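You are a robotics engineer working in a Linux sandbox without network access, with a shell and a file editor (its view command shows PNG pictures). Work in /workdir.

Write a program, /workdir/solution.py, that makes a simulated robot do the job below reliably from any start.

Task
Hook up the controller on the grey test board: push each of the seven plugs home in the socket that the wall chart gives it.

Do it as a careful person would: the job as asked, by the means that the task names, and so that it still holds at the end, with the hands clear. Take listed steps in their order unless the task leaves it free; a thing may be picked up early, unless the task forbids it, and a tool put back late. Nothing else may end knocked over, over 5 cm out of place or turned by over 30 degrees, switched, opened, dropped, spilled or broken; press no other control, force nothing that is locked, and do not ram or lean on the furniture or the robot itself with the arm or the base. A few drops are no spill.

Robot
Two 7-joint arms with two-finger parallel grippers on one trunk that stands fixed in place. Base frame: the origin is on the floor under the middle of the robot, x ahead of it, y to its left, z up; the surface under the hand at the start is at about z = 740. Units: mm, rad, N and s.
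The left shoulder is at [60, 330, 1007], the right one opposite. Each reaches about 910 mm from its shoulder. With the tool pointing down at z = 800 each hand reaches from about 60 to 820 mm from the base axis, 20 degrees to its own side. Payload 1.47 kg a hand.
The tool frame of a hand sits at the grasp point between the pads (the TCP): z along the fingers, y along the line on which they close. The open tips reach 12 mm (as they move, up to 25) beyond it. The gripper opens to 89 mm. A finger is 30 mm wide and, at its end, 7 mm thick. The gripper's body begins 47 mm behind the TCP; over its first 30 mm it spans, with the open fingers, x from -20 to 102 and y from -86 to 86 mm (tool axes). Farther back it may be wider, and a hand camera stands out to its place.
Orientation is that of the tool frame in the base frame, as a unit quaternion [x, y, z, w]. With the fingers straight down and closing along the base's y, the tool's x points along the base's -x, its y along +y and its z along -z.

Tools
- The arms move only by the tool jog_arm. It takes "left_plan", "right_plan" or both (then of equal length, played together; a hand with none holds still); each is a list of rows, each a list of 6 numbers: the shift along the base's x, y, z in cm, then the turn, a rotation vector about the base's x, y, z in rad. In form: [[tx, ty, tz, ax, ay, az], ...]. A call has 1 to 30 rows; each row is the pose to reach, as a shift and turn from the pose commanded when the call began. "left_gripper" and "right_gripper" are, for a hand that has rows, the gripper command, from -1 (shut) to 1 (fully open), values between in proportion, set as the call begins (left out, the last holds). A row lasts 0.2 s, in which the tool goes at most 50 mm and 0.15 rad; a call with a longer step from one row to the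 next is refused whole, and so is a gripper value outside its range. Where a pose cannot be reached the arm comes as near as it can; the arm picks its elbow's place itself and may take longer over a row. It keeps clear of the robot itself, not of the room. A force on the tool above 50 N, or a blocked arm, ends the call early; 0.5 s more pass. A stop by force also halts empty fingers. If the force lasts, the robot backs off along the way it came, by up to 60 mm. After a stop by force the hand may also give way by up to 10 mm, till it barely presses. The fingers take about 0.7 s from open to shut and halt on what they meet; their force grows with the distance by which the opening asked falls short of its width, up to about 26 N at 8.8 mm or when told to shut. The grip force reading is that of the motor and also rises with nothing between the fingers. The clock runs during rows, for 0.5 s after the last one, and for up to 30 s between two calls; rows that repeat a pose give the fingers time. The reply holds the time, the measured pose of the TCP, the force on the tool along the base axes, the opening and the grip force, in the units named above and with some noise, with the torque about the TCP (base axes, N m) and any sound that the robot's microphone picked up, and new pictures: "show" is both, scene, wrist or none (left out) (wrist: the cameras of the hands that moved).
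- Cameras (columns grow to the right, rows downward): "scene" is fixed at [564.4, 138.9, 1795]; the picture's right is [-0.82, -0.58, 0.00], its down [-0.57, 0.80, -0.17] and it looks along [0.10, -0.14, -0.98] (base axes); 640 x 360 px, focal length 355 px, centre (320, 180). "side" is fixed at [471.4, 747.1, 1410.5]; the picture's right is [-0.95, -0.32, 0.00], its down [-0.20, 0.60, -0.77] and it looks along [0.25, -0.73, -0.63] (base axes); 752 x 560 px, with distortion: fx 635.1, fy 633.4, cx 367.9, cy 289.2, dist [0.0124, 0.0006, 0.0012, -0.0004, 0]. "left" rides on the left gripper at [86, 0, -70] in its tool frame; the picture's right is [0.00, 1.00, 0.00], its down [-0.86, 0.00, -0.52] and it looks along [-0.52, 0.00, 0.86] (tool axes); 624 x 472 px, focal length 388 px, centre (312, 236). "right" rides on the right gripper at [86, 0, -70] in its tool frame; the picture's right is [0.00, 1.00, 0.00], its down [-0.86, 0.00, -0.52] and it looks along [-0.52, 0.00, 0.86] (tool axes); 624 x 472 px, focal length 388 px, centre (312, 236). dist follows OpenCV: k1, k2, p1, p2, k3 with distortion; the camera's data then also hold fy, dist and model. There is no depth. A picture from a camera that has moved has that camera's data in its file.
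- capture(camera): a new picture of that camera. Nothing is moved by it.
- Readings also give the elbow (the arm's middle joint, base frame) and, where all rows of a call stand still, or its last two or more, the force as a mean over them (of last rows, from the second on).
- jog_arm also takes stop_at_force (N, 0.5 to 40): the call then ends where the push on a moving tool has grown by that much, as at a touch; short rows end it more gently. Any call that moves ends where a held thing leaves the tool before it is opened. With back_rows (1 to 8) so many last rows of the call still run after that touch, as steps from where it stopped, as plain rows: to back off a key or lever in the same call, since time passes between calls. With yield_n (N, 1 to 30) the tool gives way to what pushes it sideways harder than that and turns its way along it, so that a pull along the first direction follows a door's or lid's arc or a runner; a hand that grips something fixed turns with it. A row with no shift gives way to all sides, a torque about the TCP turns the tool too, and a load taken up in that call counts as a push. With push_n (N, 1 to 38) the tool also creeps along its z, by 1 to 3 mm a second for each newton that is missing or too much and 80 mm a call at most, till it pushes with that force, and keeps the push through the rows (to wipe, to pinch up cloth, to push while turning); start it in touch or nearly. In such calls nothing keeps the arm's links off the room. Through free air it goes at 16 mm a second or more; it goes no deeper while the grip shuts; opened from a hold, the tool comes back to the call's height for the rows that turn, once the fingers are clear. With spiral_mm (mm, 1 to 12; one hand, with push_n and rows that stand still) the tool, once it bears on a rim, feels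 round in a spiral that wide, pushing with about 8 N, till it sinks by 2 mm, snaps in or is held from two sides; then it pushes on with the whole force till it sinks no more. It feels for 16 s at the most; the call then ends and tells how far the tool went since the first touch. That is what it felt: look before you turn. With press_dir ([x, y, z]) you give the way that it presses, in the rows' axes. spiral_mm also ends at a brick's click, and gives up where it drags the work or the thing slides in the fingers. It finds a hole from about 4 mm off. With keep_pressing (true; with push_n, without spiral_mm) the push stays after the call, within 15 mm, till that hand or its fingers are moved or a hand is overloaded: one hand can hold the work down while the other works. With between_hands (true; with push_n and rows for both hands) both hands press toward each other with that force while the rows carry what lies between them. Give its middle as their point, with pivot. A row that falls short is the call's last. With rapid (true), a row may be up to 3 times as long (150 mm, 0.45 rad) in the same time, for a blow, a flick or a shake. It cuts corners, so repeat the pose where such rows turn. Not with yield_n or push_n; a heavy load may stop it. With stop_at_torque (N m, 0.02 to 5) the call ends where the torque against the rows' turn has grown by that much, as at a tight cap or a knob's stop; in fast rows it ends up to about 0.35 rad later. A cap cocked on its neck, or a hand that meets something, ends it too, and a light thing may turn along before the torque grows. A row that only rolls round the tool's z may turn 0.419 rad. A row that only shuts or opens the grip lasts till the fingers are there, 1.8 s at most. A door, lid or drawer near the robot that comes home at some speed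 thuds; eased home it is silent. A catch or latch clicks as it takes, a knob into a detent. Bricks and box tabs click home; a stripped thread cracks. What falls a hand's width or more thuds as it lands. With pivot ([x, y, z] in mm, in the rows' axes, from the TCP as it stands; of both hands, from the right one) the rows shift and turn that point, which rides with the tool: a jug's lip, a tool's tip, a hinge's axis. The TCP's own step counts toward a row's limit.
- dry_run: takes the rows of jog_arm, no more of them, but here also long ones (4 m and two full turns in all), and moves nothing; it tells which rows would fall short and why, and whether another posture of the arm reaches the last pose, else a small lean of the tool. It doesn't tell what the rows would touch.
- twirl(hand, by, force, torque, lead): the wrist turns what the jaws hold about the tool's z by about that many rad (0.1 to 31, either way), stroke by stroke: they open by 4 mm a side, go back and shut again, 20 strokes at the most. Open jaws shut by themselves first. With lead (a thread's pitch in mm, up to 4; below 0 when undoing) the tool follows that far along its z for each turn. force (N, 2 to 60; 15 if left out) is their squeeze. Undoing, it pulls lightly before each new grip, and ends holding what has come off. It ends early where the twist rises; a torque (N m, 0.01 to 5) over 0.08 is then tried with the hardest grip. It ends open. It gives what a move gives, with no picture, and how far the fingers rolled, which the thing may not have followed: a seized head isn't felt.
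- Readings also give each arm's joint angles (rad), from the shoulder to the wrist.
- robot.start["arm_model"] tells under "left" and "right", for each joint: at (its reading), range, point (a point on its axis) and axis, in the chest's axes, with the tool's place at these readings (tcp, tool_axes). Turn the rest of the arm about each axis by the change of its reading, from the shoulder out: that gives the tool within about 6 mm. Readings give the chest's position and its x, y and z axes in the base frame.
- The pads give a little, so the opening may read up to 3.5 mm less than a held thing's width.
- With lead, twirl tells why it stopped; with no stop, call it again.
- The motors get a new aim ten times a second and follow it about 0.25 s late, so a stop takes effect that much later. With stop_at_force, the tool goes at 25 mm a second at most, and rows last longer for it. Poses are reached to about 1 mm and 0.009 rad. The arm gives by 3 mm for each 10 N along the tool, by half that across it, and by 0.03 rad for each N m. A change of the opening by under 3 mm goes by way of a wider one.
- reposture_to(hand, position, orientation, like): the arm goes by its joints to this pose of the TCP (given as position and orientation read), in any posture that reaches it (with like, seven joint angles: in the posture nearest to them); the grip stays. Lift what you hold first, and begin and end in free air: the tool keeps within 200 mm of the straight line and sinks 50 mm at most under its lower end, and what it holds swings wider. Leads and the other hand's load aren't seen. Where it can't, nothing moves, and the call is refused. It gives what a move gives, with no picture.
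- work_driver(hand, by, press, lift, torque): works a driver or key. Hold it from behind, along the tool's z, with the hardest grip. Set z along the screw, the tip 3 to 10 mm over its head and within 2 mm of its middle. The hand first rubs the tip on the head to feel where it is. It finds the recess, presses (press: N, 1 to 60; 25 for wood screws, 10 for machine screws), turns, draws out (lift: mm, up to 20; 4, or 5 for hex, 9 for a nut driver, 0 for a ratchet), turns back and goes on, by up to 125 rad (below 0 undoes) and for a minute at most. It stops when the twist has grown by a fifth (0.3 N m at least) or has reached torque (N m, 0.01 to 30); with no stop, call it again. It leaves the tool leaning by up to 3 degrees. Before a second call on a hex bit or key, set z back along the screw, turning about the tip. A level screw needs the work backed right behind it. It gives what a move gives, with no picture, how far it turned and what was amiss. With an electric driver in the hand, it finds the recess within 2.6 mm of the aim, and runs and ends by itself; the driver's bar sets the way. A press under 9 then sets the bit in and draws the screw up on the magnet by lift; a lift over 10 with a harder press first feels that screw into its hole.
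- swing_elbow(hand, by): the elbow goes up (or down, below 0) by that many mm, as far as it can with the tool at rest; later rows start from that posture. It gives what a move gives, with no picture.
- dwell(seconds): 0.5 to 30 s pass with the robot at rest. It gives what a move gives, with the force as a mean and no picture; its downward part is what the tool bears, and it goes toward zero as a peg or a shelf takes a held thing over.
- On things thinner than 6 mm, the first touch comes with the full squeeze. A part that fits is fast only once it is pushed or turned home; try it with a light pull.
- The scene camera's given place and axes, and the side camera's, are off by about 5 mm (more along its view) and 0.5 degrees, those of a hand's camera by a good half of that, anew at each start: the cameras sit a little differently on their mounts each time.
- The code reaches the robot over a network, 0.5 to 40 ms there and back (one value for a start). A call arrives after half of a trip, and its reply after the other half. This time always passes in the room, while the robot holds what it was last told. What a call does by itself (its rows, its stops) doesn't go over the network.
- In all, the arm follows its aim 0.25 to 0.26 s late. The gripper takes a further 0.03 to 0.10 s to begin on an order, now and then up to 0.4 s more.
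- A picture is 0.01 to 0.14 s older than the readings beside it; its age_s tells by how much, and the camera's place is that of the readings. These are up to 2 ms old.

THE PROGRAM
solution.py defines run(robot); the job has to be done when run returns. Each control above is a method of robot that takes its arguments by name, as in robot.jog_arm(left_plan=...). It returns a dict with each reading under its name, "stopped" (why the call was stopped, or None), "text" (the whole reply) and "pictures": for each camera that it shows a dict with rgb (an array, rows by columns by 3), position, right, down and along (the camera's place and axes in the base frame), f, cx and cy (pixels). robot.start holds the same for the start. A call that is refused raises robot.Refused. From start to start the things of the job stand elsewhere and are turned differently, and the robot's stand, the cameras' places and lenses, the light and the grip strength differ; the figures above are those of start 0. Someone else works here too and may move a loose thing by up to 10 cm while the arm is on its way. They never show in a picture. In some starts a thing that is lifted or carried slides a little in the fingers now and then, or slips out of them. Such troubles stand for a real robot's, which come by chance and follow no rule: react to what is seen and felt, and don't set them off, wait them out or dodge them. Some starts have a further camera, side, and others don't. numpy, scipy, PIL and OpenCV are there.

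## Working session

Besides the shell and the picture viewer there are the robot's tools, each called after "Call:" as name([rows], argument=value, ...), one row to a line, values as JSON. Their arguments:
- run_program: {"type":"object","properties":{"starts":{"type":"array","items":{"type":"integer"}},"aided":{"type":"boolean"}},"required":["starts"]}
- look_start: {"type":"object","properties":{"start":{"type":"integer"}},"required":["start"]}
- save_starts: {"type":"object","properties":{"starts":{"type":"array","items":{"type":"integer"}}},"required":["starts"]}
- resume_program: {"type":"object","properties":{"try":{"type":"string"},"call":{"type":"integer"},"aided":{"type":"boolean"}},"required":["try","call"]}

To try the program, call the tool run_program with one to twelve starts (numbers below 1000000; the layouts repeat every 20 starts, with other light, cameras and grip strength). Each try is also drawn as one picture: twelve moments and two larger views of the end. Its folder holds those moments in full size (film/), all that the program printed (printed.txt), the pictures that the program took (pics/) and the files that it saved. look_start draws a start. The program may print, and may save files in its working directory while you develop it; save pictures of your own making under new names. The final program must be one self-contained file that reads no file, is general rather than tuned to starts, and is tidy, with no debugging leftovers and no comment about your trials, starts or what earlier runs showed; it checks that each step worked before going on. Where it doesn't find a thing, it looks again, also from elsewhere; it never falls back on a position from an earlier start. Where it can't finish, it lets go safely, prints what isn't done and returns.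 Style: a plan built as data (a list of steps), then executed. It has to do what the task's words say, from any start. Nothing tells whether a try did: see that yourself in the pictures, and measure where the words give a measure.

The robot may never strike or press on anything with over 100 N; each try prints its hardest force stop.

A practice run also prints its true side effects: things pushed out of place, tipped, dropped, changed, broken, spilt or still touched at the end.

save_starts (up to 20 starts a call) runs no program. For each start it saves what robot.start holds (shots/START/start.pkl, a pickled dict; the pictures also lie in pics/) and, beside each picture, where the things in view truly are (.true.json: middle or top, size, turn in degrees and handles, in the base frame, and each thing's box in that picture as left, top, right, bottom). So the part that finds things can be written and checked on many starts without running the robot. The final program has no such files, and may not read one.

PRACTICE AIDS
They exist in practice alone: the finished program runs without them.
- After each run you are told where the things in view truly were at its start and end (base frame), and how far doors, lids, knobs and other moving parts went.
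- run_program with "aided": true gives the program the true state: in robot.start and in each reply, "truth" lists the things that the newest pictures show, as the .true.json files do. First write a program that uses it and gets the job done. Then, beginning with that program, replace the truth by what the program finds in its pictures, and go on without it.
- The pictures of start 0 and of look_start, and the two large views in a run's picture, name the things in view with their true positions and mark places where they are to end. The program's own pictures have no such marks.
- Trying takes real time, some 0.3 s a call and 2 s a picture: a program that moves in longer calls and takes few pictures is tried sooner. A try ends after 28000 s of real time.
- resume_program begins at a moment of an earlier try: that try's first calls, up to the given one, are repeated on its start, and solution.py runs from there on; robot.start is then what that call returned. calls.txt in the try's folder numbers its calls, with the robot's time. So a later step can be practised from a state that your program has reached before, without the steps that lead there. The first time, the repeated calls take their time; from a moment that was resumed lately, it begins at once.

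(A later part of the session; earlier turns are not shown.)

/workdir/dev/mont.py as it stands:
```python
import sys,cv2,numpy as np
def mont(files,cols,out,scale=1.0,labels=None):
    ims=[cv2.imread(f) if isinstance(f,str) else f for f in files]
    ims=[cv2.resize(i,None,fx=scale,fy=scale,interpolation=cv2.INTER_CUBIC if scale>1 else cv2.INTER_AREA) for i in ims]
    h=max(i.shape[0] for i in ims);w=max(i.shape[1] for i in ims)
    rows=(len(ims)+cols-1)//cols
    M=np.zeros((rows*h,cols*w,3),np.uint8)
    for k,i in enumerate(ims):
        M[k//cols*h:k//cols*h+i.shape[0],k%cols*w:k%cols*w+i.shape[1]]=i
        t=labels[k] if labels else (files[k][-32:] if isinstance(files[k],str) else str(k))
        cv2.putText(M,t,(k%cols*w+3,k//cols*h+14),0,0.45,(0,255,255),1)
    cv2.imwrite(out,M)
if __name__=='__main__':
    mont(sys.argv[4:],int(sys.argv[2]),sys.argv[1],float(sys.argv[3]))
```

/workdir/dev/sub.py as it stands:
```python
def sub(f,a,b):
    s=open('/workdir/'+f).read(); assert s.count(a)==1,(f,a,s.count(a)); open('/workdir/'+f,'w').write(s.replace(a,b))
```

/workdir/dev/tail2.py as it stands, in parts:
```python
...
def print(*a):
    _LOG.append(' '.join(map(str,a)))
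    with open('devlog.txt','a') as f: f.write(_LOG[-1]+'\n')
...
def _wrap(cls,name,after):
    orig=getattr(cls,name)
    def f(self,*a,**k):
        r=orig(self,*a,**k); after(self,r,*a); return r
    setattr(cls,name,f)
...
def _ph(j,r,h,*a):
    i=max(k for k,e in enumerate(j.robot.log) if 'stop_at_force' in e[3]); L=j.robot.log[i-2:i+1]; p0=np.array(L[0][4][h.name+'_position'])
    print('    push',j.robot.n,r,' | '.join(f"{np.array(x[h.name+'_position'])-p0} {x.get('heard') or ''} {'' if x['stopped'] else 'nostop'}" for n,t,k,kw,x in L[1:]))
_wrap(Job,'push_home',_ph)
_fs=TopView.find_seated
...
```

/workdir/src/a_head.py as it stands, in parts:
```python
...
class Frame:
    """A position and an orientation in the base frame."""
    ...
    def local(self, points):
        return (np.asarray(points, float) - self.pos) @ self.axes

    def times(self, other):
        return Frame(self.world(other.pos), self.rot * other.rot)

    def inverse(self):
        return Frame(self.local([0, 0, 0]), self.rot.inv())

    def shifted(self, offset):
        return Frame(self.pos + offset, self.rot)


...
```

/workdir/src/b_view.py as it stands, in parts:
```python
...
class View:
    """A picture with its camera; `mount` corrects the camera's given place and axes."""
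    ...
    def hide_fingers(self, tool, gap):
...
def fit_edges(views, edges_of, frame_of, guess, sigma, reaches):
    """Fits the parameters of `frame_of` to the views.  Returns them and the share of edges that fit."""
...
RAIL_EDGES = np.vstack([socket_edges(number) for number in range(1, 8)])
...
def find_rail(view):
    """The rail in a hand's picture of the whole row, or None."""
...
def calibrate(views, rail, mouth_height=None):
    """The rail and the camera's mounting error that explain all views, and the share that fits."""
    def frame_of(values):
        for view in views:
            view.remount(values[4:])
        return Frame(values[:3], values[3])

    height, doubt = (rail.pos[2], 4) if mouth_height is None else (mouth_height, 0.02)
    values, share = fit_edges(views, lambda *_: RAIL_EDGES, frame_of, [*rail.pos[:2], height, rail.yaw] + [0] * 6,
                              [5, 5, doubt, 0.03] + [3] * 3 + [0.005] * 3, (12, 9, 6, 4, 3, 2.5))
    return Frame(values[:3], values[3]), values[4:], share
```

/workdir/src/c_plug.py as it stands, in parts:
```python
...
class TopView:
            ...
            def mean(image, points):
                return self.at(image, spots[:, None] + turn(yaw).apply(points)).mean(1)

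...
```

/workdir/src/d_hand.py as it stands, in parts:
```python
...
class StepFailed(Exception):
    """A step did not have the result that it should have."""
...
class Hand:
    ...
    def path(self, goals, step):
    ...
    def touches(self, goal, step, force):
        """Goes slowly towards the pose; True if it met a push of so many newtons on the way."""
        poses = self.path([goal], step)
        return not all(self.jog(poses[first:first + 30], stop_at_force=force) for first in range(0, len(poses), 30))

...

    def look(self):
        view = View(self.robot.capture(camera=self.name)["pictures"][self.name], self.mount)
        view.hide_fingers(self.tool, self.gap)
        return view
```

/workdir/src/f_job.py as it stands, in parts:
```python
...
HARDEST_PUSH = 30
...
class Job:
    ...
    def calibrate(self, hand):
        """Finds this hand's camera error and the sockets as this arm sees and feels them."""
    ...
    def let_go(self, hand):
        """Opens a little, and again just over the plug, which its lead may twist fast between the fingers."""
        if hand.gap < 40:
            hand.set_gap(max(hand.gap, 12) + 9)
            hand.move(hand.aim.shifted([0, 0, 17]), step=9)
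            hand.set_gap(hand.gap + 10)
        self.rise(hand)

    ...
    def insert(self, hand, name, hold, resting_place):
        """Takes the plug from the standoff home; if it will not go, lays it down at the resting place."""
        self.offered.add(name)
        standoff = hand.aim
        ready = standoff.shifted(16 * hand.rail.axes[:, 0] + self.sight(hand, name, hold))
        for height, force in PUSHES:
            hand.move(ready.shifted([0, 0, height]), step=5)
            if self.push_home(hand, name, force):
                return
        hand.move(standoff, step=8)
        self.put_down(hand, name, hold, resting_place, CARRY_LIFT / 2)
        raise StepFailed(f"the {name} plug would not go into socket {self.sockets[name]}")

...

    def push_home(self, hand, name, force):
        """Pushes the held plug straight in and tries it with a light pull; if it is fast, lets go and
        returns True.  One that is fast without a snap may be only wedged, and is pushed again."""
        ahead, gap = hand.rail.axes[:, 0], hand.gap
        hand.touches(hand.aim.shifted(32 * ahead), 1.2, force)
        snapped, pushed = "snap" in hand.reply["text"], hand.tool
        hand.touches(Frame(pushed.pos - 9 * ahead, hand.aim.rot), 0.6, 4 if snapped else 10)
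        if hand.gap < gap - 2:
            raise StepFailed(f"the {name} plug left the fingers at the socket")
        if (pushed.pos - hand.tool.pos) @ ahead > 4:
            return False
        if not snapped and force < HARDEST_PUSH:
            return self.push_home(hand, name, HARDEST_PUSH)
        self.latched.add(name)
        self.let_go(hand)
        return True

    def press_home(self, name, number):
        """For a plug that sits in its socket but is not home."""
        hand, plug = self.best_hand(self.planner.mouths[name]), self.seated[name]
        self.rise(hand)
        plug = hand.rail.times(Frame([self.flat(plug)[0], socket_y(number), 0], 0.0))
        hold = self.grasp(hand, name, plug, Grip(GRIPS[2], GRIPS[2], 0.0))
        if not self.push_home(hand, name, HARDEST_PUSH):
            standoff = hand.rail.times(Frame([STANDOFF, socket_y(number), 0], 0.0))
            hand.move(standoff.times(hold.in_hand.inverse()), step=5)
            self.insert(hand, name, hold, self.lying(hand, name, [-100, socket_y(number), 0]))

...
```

Call:
resume_program(try="017_start304", call=139, aided=true)

```text
start 304: the program ran to its end; ended at 237 s after 23 calls; force stops 0; side effects: rig throttle plug is still touched; picture: runs/021_start304/film.png
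truly, at the start (base frame, mm): red lead middle [626.0, 218.0, 749.0]; red lead plug middle [605.0, 177.0, 751.0], turned -83.0 degrees; yellow lead middle [543.0, 212.0, 751.0]; yellow lead plug middle [579.0, 136.0, 751.0], turned -91.0 degrees; green lead middle [488.0, 194.0, 749.0]; green lead plug middle [555.0, 97.0, 750.0], turned -93.0 degrees; purple lead middle [517.0, -93.0, 750.0]; purple lead plug middle [609.0, 37.0, 750.0], turned -76.0 degrees; blue lead middle [555.0, -124.0, 747.0]; blue lead plug middle [626.0, -29.0, 750.0], turned -88.0 degrees; orange lead middle [571.0, -152.0, 753.0]; orange lead plug middle [569.0, -64.0, 750.0], turned -91.0 degrees; black lead middle [654.0, -139.0, 751.0]; black lead plug middle [627.0, -97.0, 750.0], turned -93.0 degrees; lithium cell middle [533.0, -377.0, 775.0], turned -90.0 degrees; lithium cell middle [599.0, -377.0, 775.0], turned -90.0 degrees
truly, at the end (base frame, mm): red lead middle [652.0, 195.0, 753.0]; red lead plug middle [689.0, 132.0, 765.0], turned -90.0 degrees; yellow lead middle [598.0, 168.0, 754.0]; yellow lead plug middle [689.0, 86.0, 764.0], turned -90.0 degrees; green lead middle [554.0, 212.0, 754.0]; green lead plug middle [689.0, 178.0, 765.0], turned -90.0 degrees; purple lead middle [502.0, -93.0, 750.0]; purple lead plug middle [575.0, 39.0, 750.0], turned -79.0 degrees; blue lead middle [536.0, -131.0, 747.0]; blue lead plug middle [576.0, -22.0, 750.0], turned -80.0 degrees; orange lead middle [571.0, -152.0, 752.0]; orange lead plug middle [569.0, -64.0, 750.0], turned -90.0 degrees; black lead middle [673.0, -115.0, 756.0]; black lead plug middle [688.0, -51.0, 765.0], turned -90.0 degrees; yellow nut driver middle [558.0, 463.0, 809.0], turned -90.0 degrees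; long nut middle [423.0, 508.0, 747.0], turned -90.0 degrees
start [664.3, -52.4, 786.8] [-0.1, -0.1, -0.1] [0.0, -0.02, 0.0] None False [([674.0, -52.0, 764.0], 90, -90.0)]
a [666.8, -52.4, 787.4] [-0.4, -0.1, -0.1] [-0.02, 0.01, 0.0] None False [([676.0, -52.0, 765.0], 90, -90.0)]
0 [668.6, -51.8, 787.3] [-0.2, -0.1, 0.2] [0.0, 0.01, -0.02] None False [([678.0, -52.0, 765.0], 90, -90.0)]
1 [670.5, -51.8, 787.4] [-0.3, 1.0, 0.8] [0.08, -0.02, 0.02] None False [([680.0, -52.0, 765.0], 90, -90.0)]
2 [671.9, -51.6, 787.4] [-3.2, -0.3, 0.3] [-0.01, 0.05, -0.04] None False [([681.0, -52.0, 765.0], 90, -90.0)]
3 [673.6, -51.4, 787.5] [-4.6, -1.0, 1.9] [0.01, 0.06, 0.0] None False [([683.0, -52.0, 765.0], 90, -90.0)]
4 [674.2, -51.3, 787.6] [-6.9, -1.3, 1.6] [-0.05, 0.11, -0.02] None False [([684.0, -51.0, 765.0], 90, -90.0)]
5 [675.3, -51.3, 787.5] [-8.7, -1.1, 2.3] [-0.03, 0.14, -0.03] None False [([684.0, -52.0, 765.0], 90, -90.0)]
6 [681.6, -51.4, 787.8] [0.7, -0.6, 0.0] [0.03, 0.01, 0.01] None False [([686.0, -52.0, 765.0], 90, -90.0)]
7 [681.7, -51.4, 787.9] [-2.0, -2.1, 1.2] [-0.02, 0.01, -0.01] None False [([686.0, -52.0, 765.0], 89, -90.0)]
8 [682.0, -51.3, 788.0] [-7.5, -1.7, 3.5] [-0.05, 0.11, -0.08] None False [([687.0, -52.0, 765.0], 89, -90.0)]
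9 [683.3, -51.0, 788.0] [-9.8, -3.0, 4.7] [-0.08, 0.13, -0.11] snap False [([688.0, -51.0, 765.0], 89, -90.0)]
```

```bash
cd /workdir && cat > solution.py <<'EOF'
import numpy as np, cv2
def run(robot):
    s=robot.start
    print(s['right_position'],s['right_wrist_force'],s.get('stopped'))
    if s['time_s']<100: return
    for i in range(12):
        r=robot.jog_arm(left_plan=[[-0.15,0,0,0,0,0]]*3)
        print(i,r['left_position'],r['left_wrist_force'],r.get('heard'))
EOF
grep "seat .* -1[1-3]" runs/01[3-8]_*/devlog.txt
cat src/*.py > /tmp/sol.py; python - <<'EOF'
import sys,json,glob,cv2,numpy as np
sys.path.insert(0,'/tmp')
import sol
d='/workdir/runs/017_start301/pics/'
fs=sorted(glob.glob(d+'*_right.png'))[1:9]
print([f[-13:] for f in fs])
print(open(fs[0][:-3]+'json').read()[:600])
EOF
```

```text
runs/014_start159/devlog.txt:    seat yellow -13.0
runs/014_start159/devlog.txt:    seat yellow -11.8
runs/016_start213/devlog.txt:    seat red -11.5
['038_right.png', '040_right.png', '043_right.png', '045_right.png', '053_right.png', '056_right.png', '058_right.png', '060_right.png']
{"position": [476.2, 40.0, 1090.0], "right": [-0.002, 1.0, -0.0026], "down": [0.8557, 0.0031, 0.5174], "along": [0.5174, -0.0012, -0.8557], "f": 388.3, "cx": 312.0, "cy": 236.0, "age_s": 0.13}
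```

Call:
resume_program(try="017_start301", call=40, aided=true)

```text
start 301: the program ran to its end; ended at 62 s after 0 calls; force stops 0; side effects: none; picture: runs/022_start301/film.png
truly, at the start (base frame, mm): red lead middle [627.0, 236.0, 749.0]; red lead plug middle [613.0, 215.0, 751.0], turned -79.0 degrees; yellow lead middle [562.0, 210.0, 751.0]; yellow lead plug middle [630.0, 143.0, 751.0], turned -92.0 degrees; green lead middle [521.0, 184.0, 750.0]; green lead plug middle [614.0, 80.0, 750.0], turned -101.0 degrees; purple lead middle [509.0, -96.0, 750.0]; purple lead plug middle [598.0, 31.0, 750.0], turned -78.0 degrees; blue lead middle [539.0, -128.0, 747.0]; blue lead plug middle [582.0, -16.0, 750.0], turned -79.0 degrees; orange lead middle [586.0, -139.0, 752.0]; orange lead plug middle [616.0, -54.0, 750.0], turned -100.0 degrees; black lead middle [664.0, -161.0, 751.0]; black lead plug middle [660.0, -129.0, 750.0], turned -86.0 degrees; lithium cell middle [533.0, -377.0, 775.0], turned -90.0 degrees; lithium cell middle [599.0, -377.0, 775.0], turned -90.0 degrees
truly, at the end (base frame, mm): red lead middle [627.0, 236.0, 749.0]; red lead plug middle [613.0, 215.0, 751.0], turned -79.0 degrees; yellow lead middle [562.0, 210.0, 751.0]; yellow lead plug middle [630.0, 143.0, 751.0], turned -92.0 degrees; green lead middle [521.0, 184.0, 750.0]; green lead plug middle [614.0, 80.0, 750.0], turned -101.0 degrees; purple lead middle [509.0, -96.0, 750.0]; purple lead plug middle [598.0, 31.0, 750.0], turned -78.0 degrees; blue lead middle [539.0, -128.0, 747.0]; blue lead plug middle [582.0, -16.0, 750.0], turned -79.0 degrees; orange lead middle [586.0, -139.0, 752.0]; orange lead plug middle [616.0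, -54.0, 750.0], turned -100.0 degrees; black lead middle [664.0, -161.0, 751.0]; black lead plug middle [660.0, -129.0, 750.0], turned -86.0 degrees; yellow nut driver middle [558.0, 463.0, 809.0], turned -90.0 degrees; lithium cell middle [599.0, -377.0, 775.0], turned -90.0 degrees
[634.2, -12.7, 768.5] [-0.1, 0.5, 0.3] stopped in row 16 (right hand): the force on the tool changed by as much as was asked; the commanded pose now lies on the row's line, as far along as the tool got
```

Call:
resume_program(try="018_start304", call=57, aided=true)

```text
start 304: the program ran to its end; ended at 96 s after 0 calls; force stops 0; side effects: rig battery plug is still touched; picture: runs/023_start304/film.png
truly, at the start (base frame, mm): red lead middle [626.0, 218.0, 749.0]; red lead plug middle [605.0, 177.0, 751.0], turned -83.0 degrees; yellow lead middle [543.0, 212.0, 751.0]; yellow lead plug middle [579.0, 136.0, 751.0], turned -91.0 degrees; green lead middle [488.0, 194.0, 749.0]; green lead plug middle [555.0, 97.0, 750.0], turned -93.0 degrees; purple lead middle [517.0, -93.0, 750.0]; purple lead plug middle [609.0, 37.0, 750.0], turned -76.0 degrees; blue lead middle [555.0, -124.0, 747.0]; blue lead plug middle [626.0, -29.0, 750.0], turned -88.0 degrees; orange lead middle [571.0, -152.0, 753.0]; orange lead plug middle [569.0, -64.0, 750.0], turned -91.0 degrees; black lead middle [654.0, -139.0, 751.0]; black lead plug middle [627.0, -97.0, 750.0], turned -93.0 degrees; lithium cell middle [533.0, -377.0, 775.0], turned -90.0 degrees; lithium cell middle [599.0, -377.0, 775.0], turned -90.0 degrees
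truly, at the end (base frame, mm): red lead middle [652.0, 195.0, 754.0]; red lead plug middle [689.0, 132.0, 765.0], turned -90.0 degrees; yellow lead middle [543.0, 212.0, 751.0]; yellow lead plug middle [579.0, 136.0, 751.0], turned -91.0 degrees; green lead middle [488.0, 194.0, 749.0]; green lead plug middle [555.0, 97.0, 750.0], turned -93.0 degrees; purple lead middle [517.0, -93.0, 750.0]; purple lead plug middle [609.0, 37.0, 750.0], turned -76.0 degrees; blue lead middle [555.0, -124.0, 747.0]; blue lead plug middle [626.0, -29.0, 750.0], turned -88.0 degrees; orange lead middle [571.0, -152.0, 753.0]; orange lead plug middle [569.0, -64.0, 750.0], turned -91.0 degrees; black lead middle [654.0, -139.0, 751.0]; black lead plug middle [627.0, -97.0, 750.0], turned -93.0 degrees; lithium cell middle [533.0, -377.0, 775.0], turned -90.0 degrees; lithium cell middle [599.0, -377.0, 775.0], turned -90.0 degrees
[500.0, -340.1, 1020.2] [0.6, 0.0, 0.0] stopped in row 22 (left hand): the force on the tool changed by as much as was asked; the commanded pose now lies on the row's line, as far along as the tool got
```

```bash
cd /workdir && sed -i 's/<100/<80/' solution.py && cat > dev/t_height.py <<'EOF'
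import sys,json,glob,cv2,numpy as np,os
sys.path.insert(0,'/tmp')
import sol
from multiprocessing import Pool
def one(a):
    d,h=a
    fs=sorted(glob.glob(d+f'/pics/*_{h}.png'))[1:]
    def V(f):
        j=json.load(open(f[:-3]+'json')); j['rgb']=cv2.imread(f)[...,::-1]; return sol.View(j)
    vs=[V(f) for f in fs[:8]]
    # the four calibration views: overview followed by yawed view
    for i in range(len(vs)-3):
        if abs(vs[i+1].given.axes[0,0])>0.5 and abs(vs[i].given.axes[0,0])<0.1:
            r=sol.find_rail(vs[i])
            if r is None: return d,h,None
            r2,m,s=sol.calibrate(vs[i:i+4],r)
            r3,m3,s3=sol.calibrate(vs[i:i+4],r2,764.0)
            r4,m4,s4=sol.calibrate(vs[i:i+4],r2,776.0)
            return d[-12:],h,round(r2.pos[2]-764,1),round(s,2),m3[:3].round(1),round(s3,2),m4[:3].round(1),round(s4,2)
ds=sorted(glob.glob('runs/017_*')+glob.glob('runs/015_*'))
with Pool(4) as p:
    for r in p.map(one,[(d,h) for d in ds for h in('left','right')]): print(r)
EOF
OMP_NUM_THREADS=1 python dev/t_height.py
```

```text
('015_start114', 'left', np.float64(0.7), 0.78, array([-3.5,  1.1, -0.2]), 0.77, array([-3.7, -3.7, -7. ]), 0.09)
('015_start114', 'right', np.float64(1.1), 0.9, array([-1.4,  0.1,  4. ]), 0.89, array([-1.8,  6.7, -6.1]), 0.28)
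('015_start156', 'left', np.float64(0.4), 0.88, array([-3. , -0.3,  1.5]), 0.89, array([ 1.7,  7.6, -7.9]), 0.28)
('015_start156', 'right', np.float64(1.6), 0.89, array([ 0.5, -3. , -5.3]), 0.89, array([  0.1,   3.3, -15.3]), 0.29)
('015_start157', 'left', np.float64(-0.2), 0.86, array([-0.2,  3.4, -1. ]), 0.88, array([-4.6,  1.1, -2.6]), 0.12)
('015_start157', 'right', np.float64(0.0), 0.92, array([ 0.5, -2.4, -2.2]), 0.92, array([  0.2,   3.7, -12.3]), 0.29)
('015_start159', 'left', np.float64(0.6), 0.89, array([ 0.1, -0.7, -1.3]), 0.91, array([ -7.9,  -5.1, -10.9]), 0.12)
('015_start159', 'right', np.float64(0.6), 0.85, array([ 0.1, -1.7,  1. ]), 0.82, array([-0.1,  4.7, -9.2]), 0.27)
('15_start2160', 'left', np.float64(0.6), 0.91, array([ -2.3,   0.5, -10.8]), 0.91, array([ -3.7,  -7.7, -12.8]), 0.15)
('15_start2160', 'right', np.float64(0.2), 0.84, array([ 0.2, -0.2, -4.8]), 0.84, array([ 2. , -4.2, -6.2]), 0.14)
('15_start3163', 'left', np.float64(1.4), 0.88, array([-0.6,  0.5,  2.3]), 0.9, array([-0.5,  7.1, -7.9]), 0.3)
('15_start3163', 'right', np.float64(1.1), 0.81, array([1. , 1.8, 1.6]), 0.84, array([ 1.6, -0.9, -6. ]), 0.1)
('15_start4164', 'left', np.float64(0.4), 0.89, array([-1.8,  1.8, -5.9]), 0.88, array([  1.3,  -3.7, -10.1]), 0.12)
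('15_start4164', 'right', np.float64(-0.2), 0.78, array([ 1.2, -0.1,  4.1]), 0.81, array([ 1.3,  6.3, -6.1]), 0.18)
('15_start5166', 'left', np.float64(-1.0), 0.79, array([-1.5, -2.5,  2.4]), 0.78, array([-1.7,  3.4, -8. ]), 0.23)
('15_start5166', 'right', np.float64(0.7), 0.88, array([-4.1, -0.6,  6.3]), 0.9, array([-4.3,  5.7, -4. ]), 0.28)
('15_start6167', 'left', np.float64(-0.5), 0.84, array([1.5, 2.2, 0.8]), 0.85, array([-4.2, -3.8, -7.8]), 0.13)
('15_start6167', 'right', np.float64(1.1), 0.85, array([ 0.7, -0.6,  1.4]), 0.84, array([ 0.5,  5.9, -8.9]), 0.27)
('15_start7171', 'left', np.float64(0.2), 0.91, array([-0. , -3.1, -0.8]), 0.92, array([  0.3,   3.1, -11. ]), 0.27)
('15_start7171', 'right', np.float64(-1.7), 0.88, array([-2. , -1.9, -2.4]), 0.88, array([ -1.8,   3.8, -12.7]), 0.21)
('15_start8172', 'left', np.float64(0.5), 0.88, array([ 2. ,  2.3, -5.4]), 0.86, array([ 1.5,  1. , -4.5]), 0.19)
('15_start8172', 'right', np.float64(2.0), 0.89, array([ 2.3, -0.7, -0.3]), 0.86, array([  1.8,   5.9, -10.2]), 0.28)
('15_start9175', 'left', np.float64(0.7), 0.83, array([ 0.1, -0.4,  1. ]), 0.86, array([ 0.3,  6.1, -9.3]), 0.25)
('15_start9175', 'right', np.float64(1.8), 0.87, array([-1.7,  1.6, -0.5]), 0.83, array([  4. ,   3.8, -11.7]), 0.12)
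('017_start300', 'left', np.float64(-1.0), 0.9, array([-1.8,  0.1,  0. ]), 0.88, array([-3.3, -2.2, -7.9]), 0.14)
('017_start300', 'right', np.float64(0.9), 0.91, array([-0.5,  2. ,  5.6]), 0.9, array([ 4.9, -1.5, -3.2]), 0.15)
('017_start301', 'left', np.float64(-0.9), 0.87, array([-1.4,  0.3,  6. ]), 0.89, array([-1.6,  6.2, -4.5]), 0.26)
('017_start301', 'right', np.float64(6.1), 0.61, array([0.1, 0. , 2.8]), 0.31, array([ 1.7,  3.5, -7.2]), 0.21)
('017_start302', 'left', np.float64(0.8), 0.9, array([-2.4, -0.7,  5. ]), 0.89, array([-2.2,  5.9, -5.1]), 0.25)
('017_start302', 'right', np.float64(3.2), 0.82, array([ 1. , -1.3, -3. ]), 0.75, array([  0.7,   6. , -12.8]), 0.23)
('017_start303', 'left', np.float64(0.9), 0.9, array([-2.4,  1.6,  0.1]), 0.9, array([ 1.3,  1.2, -7.1]), 0.12)
('017_start303', 'right', np.float64(0.8), 0.86, array([1.8, 1.4, 2.4]), 0.84, array([ 5.8, -0.5,  0.9]), 0.16)
('017_start304', 'left', np.float64(-0.3), 0.92, array([ 0.2, -1.9, -4.5]), 0.91, array([  0.2,   4.4, -14.8]), 0.29)
('017_start304', 'right', np.float64(0.6), 0.9, array([ 0.3, -1.4, -0.2]), 0.91, array([  0.1,   5.1, -10.4]), 0.3)
('017_start305', 'left', np.float64(-0.4), 0.89, array([-2.8, -0.3,  1.4]), 0.87, array([-7.3,  1. , -9.4]), 0.14)
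('017_start305', 'right', np.float64(0.6), 0.8, array([ 0.4, -1.4,  3.9]), 0.82, array([ 0.4,  4.8, -6.4]), 0.23)
('017_start306', 'left', np.float64(0.3), 0.91, array([ 1.7, -1.9,  1.1]), 0.91, array([ 1.9,  4.3, -9.2]), 0.27)
('017_start306', 'right', np.float64(1.0), 0.84, array([-1. ,  1.7,  3.5]), 0.86, array([ 5.7,  1.9, -7.6]), 0.12)
('017_start307', 'left', np.float64(0.0), 0.8, array([0.6, 2.8, 4. ]), 0.83, array([-0.1,  1.6, -4.2]), 0.11)
('017_start307', 'right', np.float64(-0.1), 0.8, array([-0.9,  2.6,  1.7]), 0.8, array([ 9.1, -1.5, -9.1]), 0.12)
('017_start308', 'left', np.float64(-0.1), 0.85, array([ 0.3, -0.7, -0.3]), 0.85, array([  0.5,   5.5, -10.6]), 0.23)
('017_start308', 'right', np.float64(1.1), 0.87, array([ 1.8, -0. ,  1.9]), 0.92, array([ 2.8, -1.2, -6.4]), 0.15)
('017_start309', 'left', np.float64(0.6), 0.9, array([-0.8,  1. ,  5.5]), 0.88, array([-5.9,  2.3, -5.6]), 0.19)
('017_start309', 'right', np.float64(0.0), 0.84, array([-2.4,  2.1, -3.4]), 0.84, array([-0.4, -3.8, -9.5]), 0.12)
```

Call:
resume_program(try="018_start304", call=57, aided=true)

```text
start 304: the program ran to its end; ended at 110 s after 12 calls; force stops 0; side effects: rig battery plug is still touched; picture: runs/024_start304/film.png
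truly, at the start (base frame, mm): red lead middle [626.0, 218.0, 749.0]; red lead plug middle [605.0, 177.0, 751.0], turned -83.0 degrees; yellow lead middle [543.0, 212.0, 751.0]; yellow lead plug middle [579.0, 136.0, 751.0], turned -91.0 degrees; green lead middle [488.0, 194.0, 749.0]; green lead plug middle [555.0, 97.0, 750.0], turned -93.0 degrees; purple lead middle [517.0, -93.0, 750.0]; purple lead plug middle [609.0, 37.0, 750.0], turned -76.0 degrees; blue lead middle [555.0, -124.0, 747.0]; blue lead plug middle [626.0, -29.0, 750.0], turned -88.0 degrees; orange lead middle [571.0, -152.0, 753.0]; orange lead plug middle [569.0, -64.0, 750.0], turned -91.0 degrees; black lead middle [654.0, -139.0, 751.0]; black lead plug middle [627.0, -97.0, 750.0], turned -93.0 degrees; lithium cell middle [533.0, -377.0, 775.0], turned -90.0 degrees; lithium cell middle [599.0, -377.0, 775.0], turned -90.0 degrees
truly, at the end (base frame, mm): red lead middle [646.0, 197.0, 754.0]; red lead plug middle [671.0, 132.0, 765.0], turned -90.0 degrees; yellow lead middle [543.0, 212.0, 751.0]; yellow lead plug middle [580.0, 136.0, 751.0], turned -92.0 degrees; green lead middle [488.0, 194.0, 749.0]; green lead plug middle [555.0, 97.0, 750.0], turned -93.0 degrees; purple lead middle [517.0, -93.0, 750.0]; purple lead plug middle [609.0, 37.0, 750.0], turned -76.0 degrees; blue lead middle [555.0, -124.0, 747.0]; blue lead plug middle [626.0, -29.0, 750.0], turned -88.0 degrees; orange lead middle [571.0, -152.0, 753.0]; orange lead plug middle [569.0, -64.0, 750.0], turned -91.0 degrees; black lead middle [654.0, -139.0, 751.0]; black lead plug middle [627.0, -97.0, 750.0], turned -93.0 degrees; lithium cell middle [533.0, -377.0, 775.0], turned -90.0 degrees; lithium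 cell middle [599.0, -377.0, 775.0], turned -90.0 degrees
[500.0, -340.1, 1020.2] [0.6, 0.0, 0.0] stopped in row 22 (left hand): the force on the tool changed by as much as was asked; the commanded pose now lies on the row's line, as far along as the tool got
0 [678.4, 132.1, 785.0] [2.5, -0.5, -2.5] None
1 [678.3, 132.2, 785.0] [6.2, -1.2, -4.1] None
2 [678.1, 132.2, 784.8] [8.4, -1.7, -4.5] None
3 [676.8, 132.6, 784.7] [10.4, -2.1, -6.1] None
4 [675.9, 132.6, 784.8] [10.5, -3.2, -6.2] None
5 [669.5, 132.2, 785.0] [0.1, 0.3, -1.3] pop
6 [668.2, 132.3, 785.1] [0.5, -0.7, -0.2] None
7 [667.3, 131.9, 785.2] [-0.5, -0.5, 0.0] None
8 [665.9, 132.5, 785.2] [-0.3, -0.1, 0.4] None
9 [664.3, 132.3, 785.9] [-0.2, 0.4, -0.2] None
10 [662.7, 131.8, 785.7] [-0.1, -0.9, 0.0] None
11 [660.8, 132.1, 785.4] [-0.4, 0.1, -0.7] None
```

```bash
cd /workdir && cat > /tmp/e1.py <<'EOF'
import sys
sys.path.insert(0,'dev')
from sub import sub
sub('src/b_view.py','''    height, doubt = (rail.pos[2], 4) if mouth_height is None else (mouth_height, 0.02)
    values, share = fit_edges(views, lambda *_: RAIL_EDGES, frame_of, [*rail.pos[:2], height, rail.yaw] + [0] * 6,
                              [5, 5, doubt, 0.03] + [3] * 3 + [0.005] * 3, (12, 9, 6, 4, 3, 2.5))
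    return Frame(values[:3], values[3]), values[4:], share
''','''    height, doubt = (rail.pos[2], 4) if mouth_height is None else (mouth_height, 0.02)
    fits = [fit_edges(views, lambda *_: RAIL_EDGES, frame_of, [*rail.pos[:2], height, rail.yaw, 0, down, along, 0, 0, 0],
                      [5, 5, doubt, 0.03] + [3] * 3 + [0.005] * 3, (12, 9, 6, 4, 3, 2.5))
            for down, along in ((0, 0), (-3, 0), (3, 0), (0, -5), (0, 5))]
    values, share = max(fits, key=lambda fit: fit[1])
    return frame_of(values), values[4:], share
''')
EOF
cp /tmp/sol.py /tmp/sol_old.py; python /tmp/e1.py; cat src/*.py > /tmp/sol.py; cat > dev/t_height.py <<'EOF'
import sys,json,glob,cv2,numpy as np,os,time
sys.path.insert(0,'/tmp')
import sol,sol_old
from multiprocessing import Pool
def one(a):
    d,h=a
    fs=sorted(glob.glob(d+f'/pics/*_{h}.png'))[1:]
    out=[]
    for S in (sol_old,sol):
        def V(f):
            j=json.load(open(f[:-3]+'json')); j['rgb']=cv2.imread(f)[...,::-1]; v=S.View(j)
            cam=v.given; 
            # tool from camera
            Rc=np.array([[0,1,0],[-0.857,0,-0.515],[-0.515,0,0.857]]).T
            tool=cam.times(S.Frame([86,0,-70],S.Rot.from_matrix(Rc)).inverse()); v.hide_fingers(tool,88.8)
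            return v
        vs=[V(f) for f in fs[:8]]
        for i in range(len(vs)-3):
            if abs(vs[i+1].given.axes[0,0])>0.5 and abs(vs[i].given.axes[0,0])<0.1:
                r=S.find_rail(vs[i])
                if r is None: return d,h,None
                t=time.process_time()
                r2,m,s=S.calibrate(vs[i:i+4],r)
                r3,m3,s3=S.calibrate(vs[i:i+4],r2,764.0)
                out+=[r2.pos[2]-764,s,s3,r3.pos[0]-698,(r3.pos[1]+10+25)%50-25,time.process_time()-t]
                break
    return d[-12:],h,out
ds=sorted(glob.glob('runs/01[3-8]_*'))
with Pool(os.cpu_count()) as p:
    R=p.map(one,[(d,h) for d in ds for h in('left','right')])
np.set_printoptions(precision=2,suppress=True,linewidth=200)
A=np.array([r[2] for r in R if r[2] and len(r[2])==12])
print(len(R),len(A)); print('mean',A.mean(0)); print('std ',A.std(0)); print('min ',A.min(0)); print('max ',A.max(0))
for r in R:
    if not r[2] or min(r[2][1],r[2][2],r[2][7],r[2][8])<0.76: print(r[0],r[1],np.array(r[2]))
EOF
nproc; time OMP_NUM_THREADS=1 OPENBLAS_NUM_THREADS=1 python dev/t_height.py
```

```text
2
Still running in the background as job /tmp/bash_jobs.1000/3585fcc9738c (pid 6601).
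```

```bash
cd /workdir && cat > /tmp/e2.py <<'EOF'
import sys
sys.path.insert(0,'dev')
from sub import sub
f='src/f_job.py'
s=open(f).read()
a=s.index('    def push_home(self'); b=s.index('    def press_home(self')
new='''    def push_home(self, hand, name, hold, force):
        """Pushes the held plug straight in and tries it with a light pull; False if it comes out again.
        It is home if it has snapped in, or was in already and did not budge.  Any other that stays in
        is wedged or has slid back in the fingers, and is left to be pressed home with a fresh grip."""
        ahead, gap, start = hand.rail.axes[:, 0], hand.gap, hand.tool
        hand.touches(hand.aim.shifted(32 * ahead), 1.2, force)
        snapped, pushed = "snap" in hand.reply["text"], hand.tool
        well_in = snapped or hand.rail.local(pushed.times(hold.in_hand).pos)[0] > -PLUG_TIP / 2 - PLUG_SHOULDER / 2
        hand.touches(Frame(pushed.pos - 9 * ahead, hand.aim.rot), 0.6, 4 if well_in else 12)
        if hand.gap < gap - 2:
            raise StepFailed(f"the {name} plug left the fingers at the socket")
        if (pushed.pos - hand.tool.pos) @ ahead > 4:
            return False
        self.let_go(hand)
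        if not snapped and (pushed.pos - start.pos) @ ahead > 3:
            raise StepFailed(f"the {name} plug is in its socket but has not snapped home")
        self.latched.add(name)
        return True

'''
open(f,'w').write(s[:a]+new+s[b:])
sub(f,'if self.push_home(hand, name, force):','if self.push_home(hand, name, hold, force):')
sub(f,'if not self.push_home(hand, name, HARDEST_PUSH):','if not self.push_home(hand, name, hold, HARDEST_PUSH):')
EOF
python /tmp/e2.py; cat dev/faults.py; cat dev/rep.sh
```

```text
import random
_carry=Job.carry
def carry(self,hand,name,hold,goal,lift,stop_over=0.0):
    if lift>20 and not self.injecting and self.drops<4 and self.rng.random()<0.3:
        self.drops+=1; f=self.rng.random()
        end=goal.times(hold.in_hand.inverse()); start=hand.aim
        mid=Frame(start.pos+f*(end.pos-start.pos),Rot.from_rotvec(f*(end.rot*start.rot.inv()).as_rotvec())*start.rot); mid.pos[2]=start.pos[2]+lift
        hand.move(start.shifted([0,0,7]),start.shifted([0,0,lift]),mid,step=14); hand.set_gap(hand.gap+16); hand.set_gap(0)
        raise StepFailed(f'INJECTED drop at {f:.2f}')
    return _carry(self,hand,name,hold,goal,lift,stop_over)
Job.carry=carry
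_prep=Job.prepare
def prep(self):
    self.rng=random.Random(int(self.robot.start['pictures']['scene']['rgb'].sum())); self.drops=0; self.injecting=True
    ok=_prep(self)
    name=self.rng.choice(sorted(self.loose))
    for _ in range(500):
        p=self.flat(self.loose[name]); a=self.rng.uniform(0,6.28); r=self.rng.uniform(40,100)
        q=p+[r*np.cos(a),r*np.sin(a),self.rng.uniform(-.5,.5)]; span=np.linalg.norm(q[:2]-LEADS[name].anchor)
        if -200<q[0]<-35 and -215<q[1]<185 and 90<span<LEADS[name].length-30 and self.can_carry(p,q) and all(clearance(name,q,plug_points(o,self.flat(f)))>12 for o,f in self.loose.items() if o!=name):
            print('inject: move',name); self.attempt(Step('set_aside',name,q)); self.moved.clear(); self.survey(); break
    self.injecting=False
    return ok
Job.prepare=prep
python3 dev/drags.py "runs/$1*" | grep -v '^   bla(' | sed -E 's/s:(...)(\[[-0-9,]*\])\{\1\([-0-9,]*\)>(\([-0-9,]*\))\}/s:\1/g' | paste - - | sed 's/== runs\///'
grep -E "heard|STOP|Traceback|push [0-9]+ False|seat .*(-1[1-9]|None)" runs/$1*/devlog.txt | cut -c1-170| head -40; python3 dev/snaps.py "runs/$1*" | grep -v sight; python3 dev/moved.py "runs/$1*"
```

```bash
cat /tmp/bash_jobs.1000/3585fcc9738c/stdout /tmp/bash_jobs.1000/3585fcc9738c/stderr
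```

```text
2
116 116
mean [0.42 0.87 0.86 0.19 0.37 0.9  0.42 0.87 0.87 0.19 0.37 4.55]
std  [1.06 0.05 0.08 0.68 0.69 0.25 1.06 0.05 0.08 0.68 0.69 1.17]
min  [-1.85  0.59  0.33 -1.36 -0.99  0.57 -1.79  0.59  0.34 -1.36 -0.98  2.97]
max  [6.03 0.93 0.93 3.6  2.7  1.49 6.03 0.93 0.93 3.58 2.71 7.68]
013_start123 right [ 0.32  0.78  0.75 -0.17 -0.43  1.09  0.32  0.78  0.76 -0.16 -0.44  5.69]
014_start141 right [-1.05  0.74  0.76 -0.49  1.58  1.24 -1.15  0.75  0.77 -0.51  1.58  6.4 ]
014_start153 right [5.33 0.81 0.37 3.6  2.26 1.49 5.34 0.83 0.4  3.58 2.13 7.68]
017_start301 right [ 6.03  0.59  0.33  0.76 -0.27  1.22  6.03  0.59  0.34  0.76 -0.28  4.61]
017_start302 right [ 3.14  0.79  0.72 -0.83  2.49  0.91  3.2   0.81  0.75 -0.82  2.49  4.99]

real	10m15.760s
user	19m14.100s
sys	0m14.132s
```

```bash
cd /workdir && cat > /tmp/e3.py <<'EOF'
import sys
sys.path.insert(0,'dev')
from sub import sub
s=open('src/b_view.py').read(); o=open('/tmp/sol_old.py').read()
a=s.index('    height, doubt = (rail.pos[2]'); i=o.index('    height, doubt = (rail.pos[2]'); j=o.index('# ---',i)
open('src/b_view.py','w').write(s[:a]+o[i:j])
EOF
python /tmp/e3.py; tail -12 src/b_view.py; cat src/*.py > /tmp/sol.py; cat > /tmp/t.py <<'EOF'
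import sys,json,glob,cv2,numpy as np,os,time
sys.path.insert(0,'/tmp'); sys.path.insert(0,'dev')
import sol as S
from mont import mont
np.set_printoptions(precision=2,suppress=True,linewidth=200)
ims=[]
for d,k0 in (('runs/017_start301',0),('runs/017_start301',4),('runs/014_start153',0),('runs/017_start302',0),('runs/017_start303',0)):
    fs=sorted(glob.glob(d+'/pics/*_right.png'))[1:]
    def V(f):
        j=json.load(open(f[:-3]+'json')); j['rgb']=cv2.imread(f)[...,::-1]; v=S.View(j); v.age=j['age_s']
        Rc=np.array([[0,1,0],[-0.857,0,-0.515],[-0.515,0,0.857]]).T
        v.tool=v.given.times(S.Frame([86,0,-70],S.Rot.from_matrix(Rc)).inverse()); v.hide_fingers(v.tool,88.8)
        return v
    vs=[V(f) for f in fs[k0:k0+8]]
    i=[i for i in range(len(vs)-3) if abs(vs[i+1].given.axes[0,0])>0.5 and abs(vs[i].given.axes[0,0])<0.1][0]
    vs=vs[i:i+4]; r=S.find_rail(vs[0]); print(d,k0,'ages',[v.age for v in vs]); print('  ',[v.tool.pos for v in vs])
    for drop in (None,0,1,2,3):
        w=[v for n,v in enumerate(vs) if n!=drop]
        r2,m,s=S.calibrate(w,r); r3,m3,s3=S.calibrate(w,r2,764.0)
        print('   drop',drop,r2.pos,round(s,2),'|',r3.pos,round(s3,2),m3[:3],np.degrees(m3[3:]))
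    if k0==0 and '301' in d or k0==4: ims+=[v.rgb[...,::-1].astype(np.uint8) for v in vs]
mont(ims,4,'/tmp/m1.png',0.75)
EOF
python /tmp/t.py
```

```text
    """The rail and the camera's mounting error that explain all views, and the share that fits."""
    def frame_of(values):
        for view in views:
            view.remount(values[4:])
        return Frame(values[:3], values[3])

    height, doubt = (rail.pos[2], 4) if mouth_height is None else (mouth_height, 0.02)
    values, share = fit_edges(views, lambda *_: RAIL_EDGES, frame_of, [*rail.pos[:2], height, rail.yaw] + [0] * 6,
                              [5, 5, doubt, 0.03] + [3] * 3 + [0.005] * 3, (12, 9, 6, 4, 3, 2.5))
    return Frame(values[:3], values[3]), values[4:], share


runs/017_start301 0 ages [0.13, 0.119, 0.111, 0.117]
   [array([ 562.39,   39.99, 1020.23]), array([665.6,  -9.6, 889.2]), array([665.45,  -9.79, 874.09]), array([666.5 , -10.65, 873.53])]
   drop None [697.96  37.34 770.03] 0.59 | [698.76  39.73 764.  ] 0.33 [0.07 0.03 2.79] [-0.15 -0.26 -0.37]
   drop 0 [697.97  37.43 770.02] 0.73 | [698.72  39.8  764.  ] 0.35 [-1.49  0.27  3.09] [-0.14  0.22 -0.6 ]
   drop 1 [692.62  39.68 765.86] 0.84 | [690.6   39.08 764.  ] 0.82 [-0.33 -3.5  -3.43] [ 0.36 -0.28 -0.43]
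   drop 2 [699.8   36.6  765.03] 0.69 | [699.86  36.6  764.  ] 0.7 [-1.93  2.69  2.46] [ 0.1  -0.39  0.49]
   drop 3 [698.51  39.11 765.63] 0.93 | [698.76  39.77 764.  ] 0.91 [-0.32 -0.3   2.7 ] [-0.19 -0.19 -0.19]
runs/017_start301 4 ages [0.098, 0.123, 0.129, 0.112]
   [array([ 562.41,   40.  , 1019.75]), array([666.56,  -9.29, 888.81]), array([665.32,  -9.95, 873.77]), array([665.81, -10.44, 874.14])]
   drop None [698.24  40.94 761.37] 0.9 | [698.14  40.26 763.99] 0.88 [0.38 0.5  1.87] [ 0.04 -0.19  0.04]
   drop 0 [698.36  40.91 761.32] 0.9 | [698.28  40.3  763.99] 0.87 [1.38 1.31 1.74] [ 0.29 -0.46  0.21]
   drop 1 [700.86  40.24 763.11] 0.91 | [701.7   40.01 764.  ] 0.92 [0.06 2.47 4.34] [-0.12 -0.18  0.05]
   drop 2 [697.72  41.19 765.78] 0.91 | [697.69  41.21 764.  ] 0.91 [ 0.99 -0.4   1.64] [-0.04 -0.15 -0.25]
   drop 3 [698.05  40.   763.76] 0.91 | [698.02  39.9  764.  ] 0.92 [0.14 0.9  1.74] [ 0.1  -0.21 -0.01]
runs/014_start153 0 ages [0.106, 0.109, 0.129, 0.115]
   [array([ 565.12,   40.62, 1020.17]), array([668.65, -14.97, 890.09]), array([668.26,  -9.2 , 873.53]), array([668.26,  -9.57, 873.97])]
   drop None [701.03  40.46 769.33] 0.81 | [701.6   42.26 764.  ] 0.37 [ 1.89  0.51 -0.36] [-0.28 -0.07  0.16]
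   drop 0 [700.98  40.38 769.41] 0.82 | [701.35  40.95 764.01] 0.62 [ 1.3  -0.6  -0.64] [-0.61 -0.3   0.58]
   drop 1 [697.8   40.71 767.03] 0.86 | [694.79  40.97 764.  ] 0.82 [ 0.18 -3.16 -4.83] [ 0.04 -0.02  0.3 ]
   drop 2 [700.86  40.88 762.05] 0.86 | [700.87  40.86 764.  ] 0.87 [-0.15  2.53 -0.83] [0.1  0.02 0.05]
   drop 3 [701.56  41.84 765.98] 0.88 | [701.77  42.61 764.  ] 0.9 [ 2.84  0.62 -0.19] [-0.28 -0.15 -0.09]
runs/017_start302 0 ages [0.097, 0.104, 0.112, 0.116]
   [array([ 564.51,   41.84, 1020.27]), array([667.89, -13.74, 888.59]), array([667.57,  -7.69, 874.31]), array([668.16,  -8.64, 873.48])]
   drop None [697.03  41.72 767.14] 0.79 | [697.17  42.49 764.01] 0.72 [ 0.92 -1.44 -2.93] [-0.07 -0.04 -0.36]
   drop 0 [696.87  41.99 767.08] 0.88 | [697.03  42.69 764.01] 0.75 [-0.85 -1.91 -2.47] [-0.24  0.52 -0.7 ]
   drop 1 [694.79  41.53 765.54] 0.85 | [693.22  41.85 764.  ] 0.84 [ 0.45 -3.84 -5.34] [ 0.07 -0.06 -0.38]
   drop 2 [697.97  41.25 762.37] 0.9 | [697.97  41.26 764.  ] 0.9 [ 0.57 -0.35 -2.35] [-0.01 -0.16  0.  ]
   drop 3 [696.81  41.7  767.18] 0.85 | [697.19  42.89 764.  ] 0.83 [ 0.9  -2.2  -2.86] [-0.17  0.01 -0.23]
runs/017_start303 0 ages [0.038, 0.037, 0.051, 0.037]
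   [array([ 566.41,   85.35, 1019.65]), array([669.64, -15.26, 889.44]), array([669.75,  -9.86, 874.31]), array([670.06,  -9.2 , 873.7 ])]
   drop None [698.98 140.25 764.78] 0.87 | [698.96 140.44 764.  ] 0.84 [1.85 1.38 2.38] [-0.42  0.19 -0.07]
   drop 0 [699.2  140.15 764.96] 0.85 | [699.17 140.45 764.  ] 0.83 [2.32 1.87 2.15] [-0.29  0.05 -0.  ]
   drop 1 [698.93 137.93 764.76] 0.87 | [698.32 138.15 764.  ] 0.89 [-0.4   0.5   2.06] [-0.46  0.19  0.03]
   drop 2 [698.59 140.43 764.48] 0.87 | [698.58 140.44 764.  ] 0.87 [1.61 1.67 2.26] [-0.35  0.23 -0.17]
   drop 3 [698.86 140.05 765.2 ] 0.84 | [698.93 140.56 764.  ] 0.82 [2.14 1.55 2.33] [-0.4   0.17 -0.15]
```

View /tmp/m1.png

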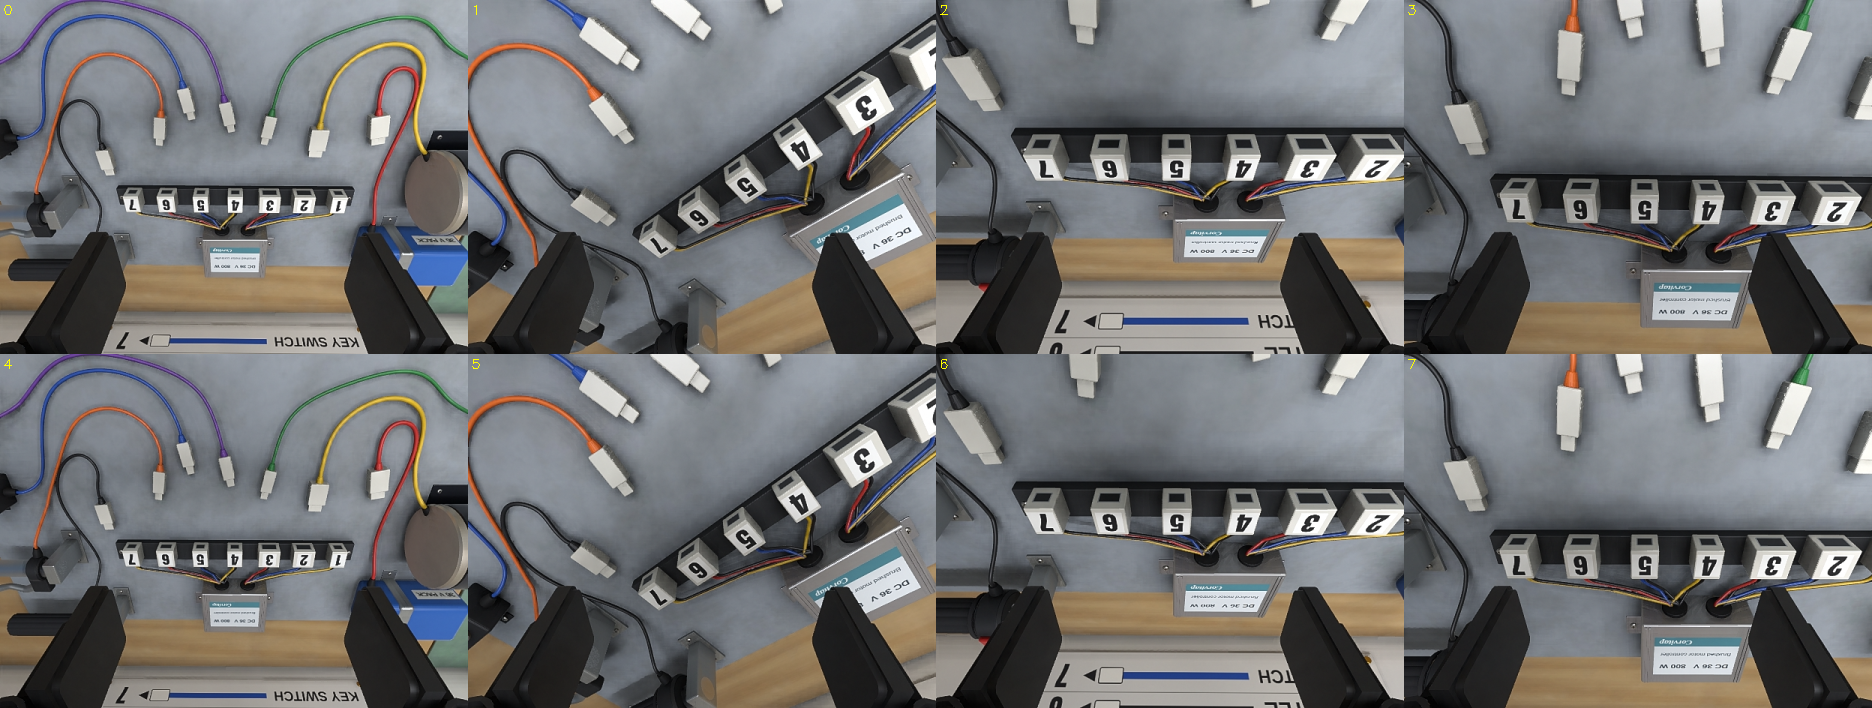

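```bash
cd /workdir && cat > /tmp/e4.py <<'EOF'
import sys
sys.path.insert(0,'dev')
from sub import sub
sub('src/d_hand.py','''    def look(self):
        view = View(''','''    def look(self):
        """A picture from the arm at rest: it is a little older than the pose that comes with it."""
        self.reply = self.robot.dwell(seconds=0.5)
        view = View(''')
sub('src/f_job.py','''hand.rail.local(pushed.times(hold.in_hand).pos)[0] > -PLUG_TIP / 2 - PLUG_SHOULDER / 2''','''hand.rail.local(pushed.times(hold.in_hand).pos)[0] > -(PLUG_TIP + PLUG_SHOULDER) / 2''')
s=open('dev/tail2.py').read()
s=s.replace("""_wrap(Job,'push_home',_ph)""","""_ph0=Job.push_home
def _ph1(j,h,*a):
    try: r=_ph0(j,h,*a)
    except StepFailed: _ph(j,'Left',h); raise
    _ph(j,r,h); return r
Job.push_home=_ph1
_cal=calibrate
def calibrate(views,rail,mh=None):
    r=_cal(views,rail,mh); print('    cal',mh is not None,r[0].pos,round(r[2],2)); return r""")
s=s.replace("i=max(k for k,e in enumerate(j.robot.log) if 'stop_at_force' in e[3]); L=j.robot.log[i-2:i+1]","i=max(k for k,e in enumerate(j.robot.log) if 'stop_at_force' in e[3]); L=j.robot.log[i-2:i+1]")
open('dev/tail2.py','w').write(s)
open('dev/slide.py','w').write('''
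import random
_grasp=Job.grasp
def grasp(self,hand,name,plug,grip):
    if not hasattr(self,'rng'): self.rng=random.Random(int(self.robot.start['pictures']['scene']['rgb'].sum())); self.slid=set()
    if self.robot.tag.startswith('plug_in') and name not in self.slid and grip.entry==grip.along and self.rng.random()<0.6:
        d=self.rng.uniform(6,11); self.slid.add(name); print('inject: slide',name,round(d,1))
        plug=plug.shifted(d*plug.axes[:,0])
    return _grasp(self,hand,name,plug,grip)
Job.grasp=grasp
''')
EOF
python /tmp/e4.py && cat src/*.py dev/tail2.py dev/slide.py > solution.py && python -m py_compile solution.py && awk 'length>120' src/*.py
```

```text
(no output)
```

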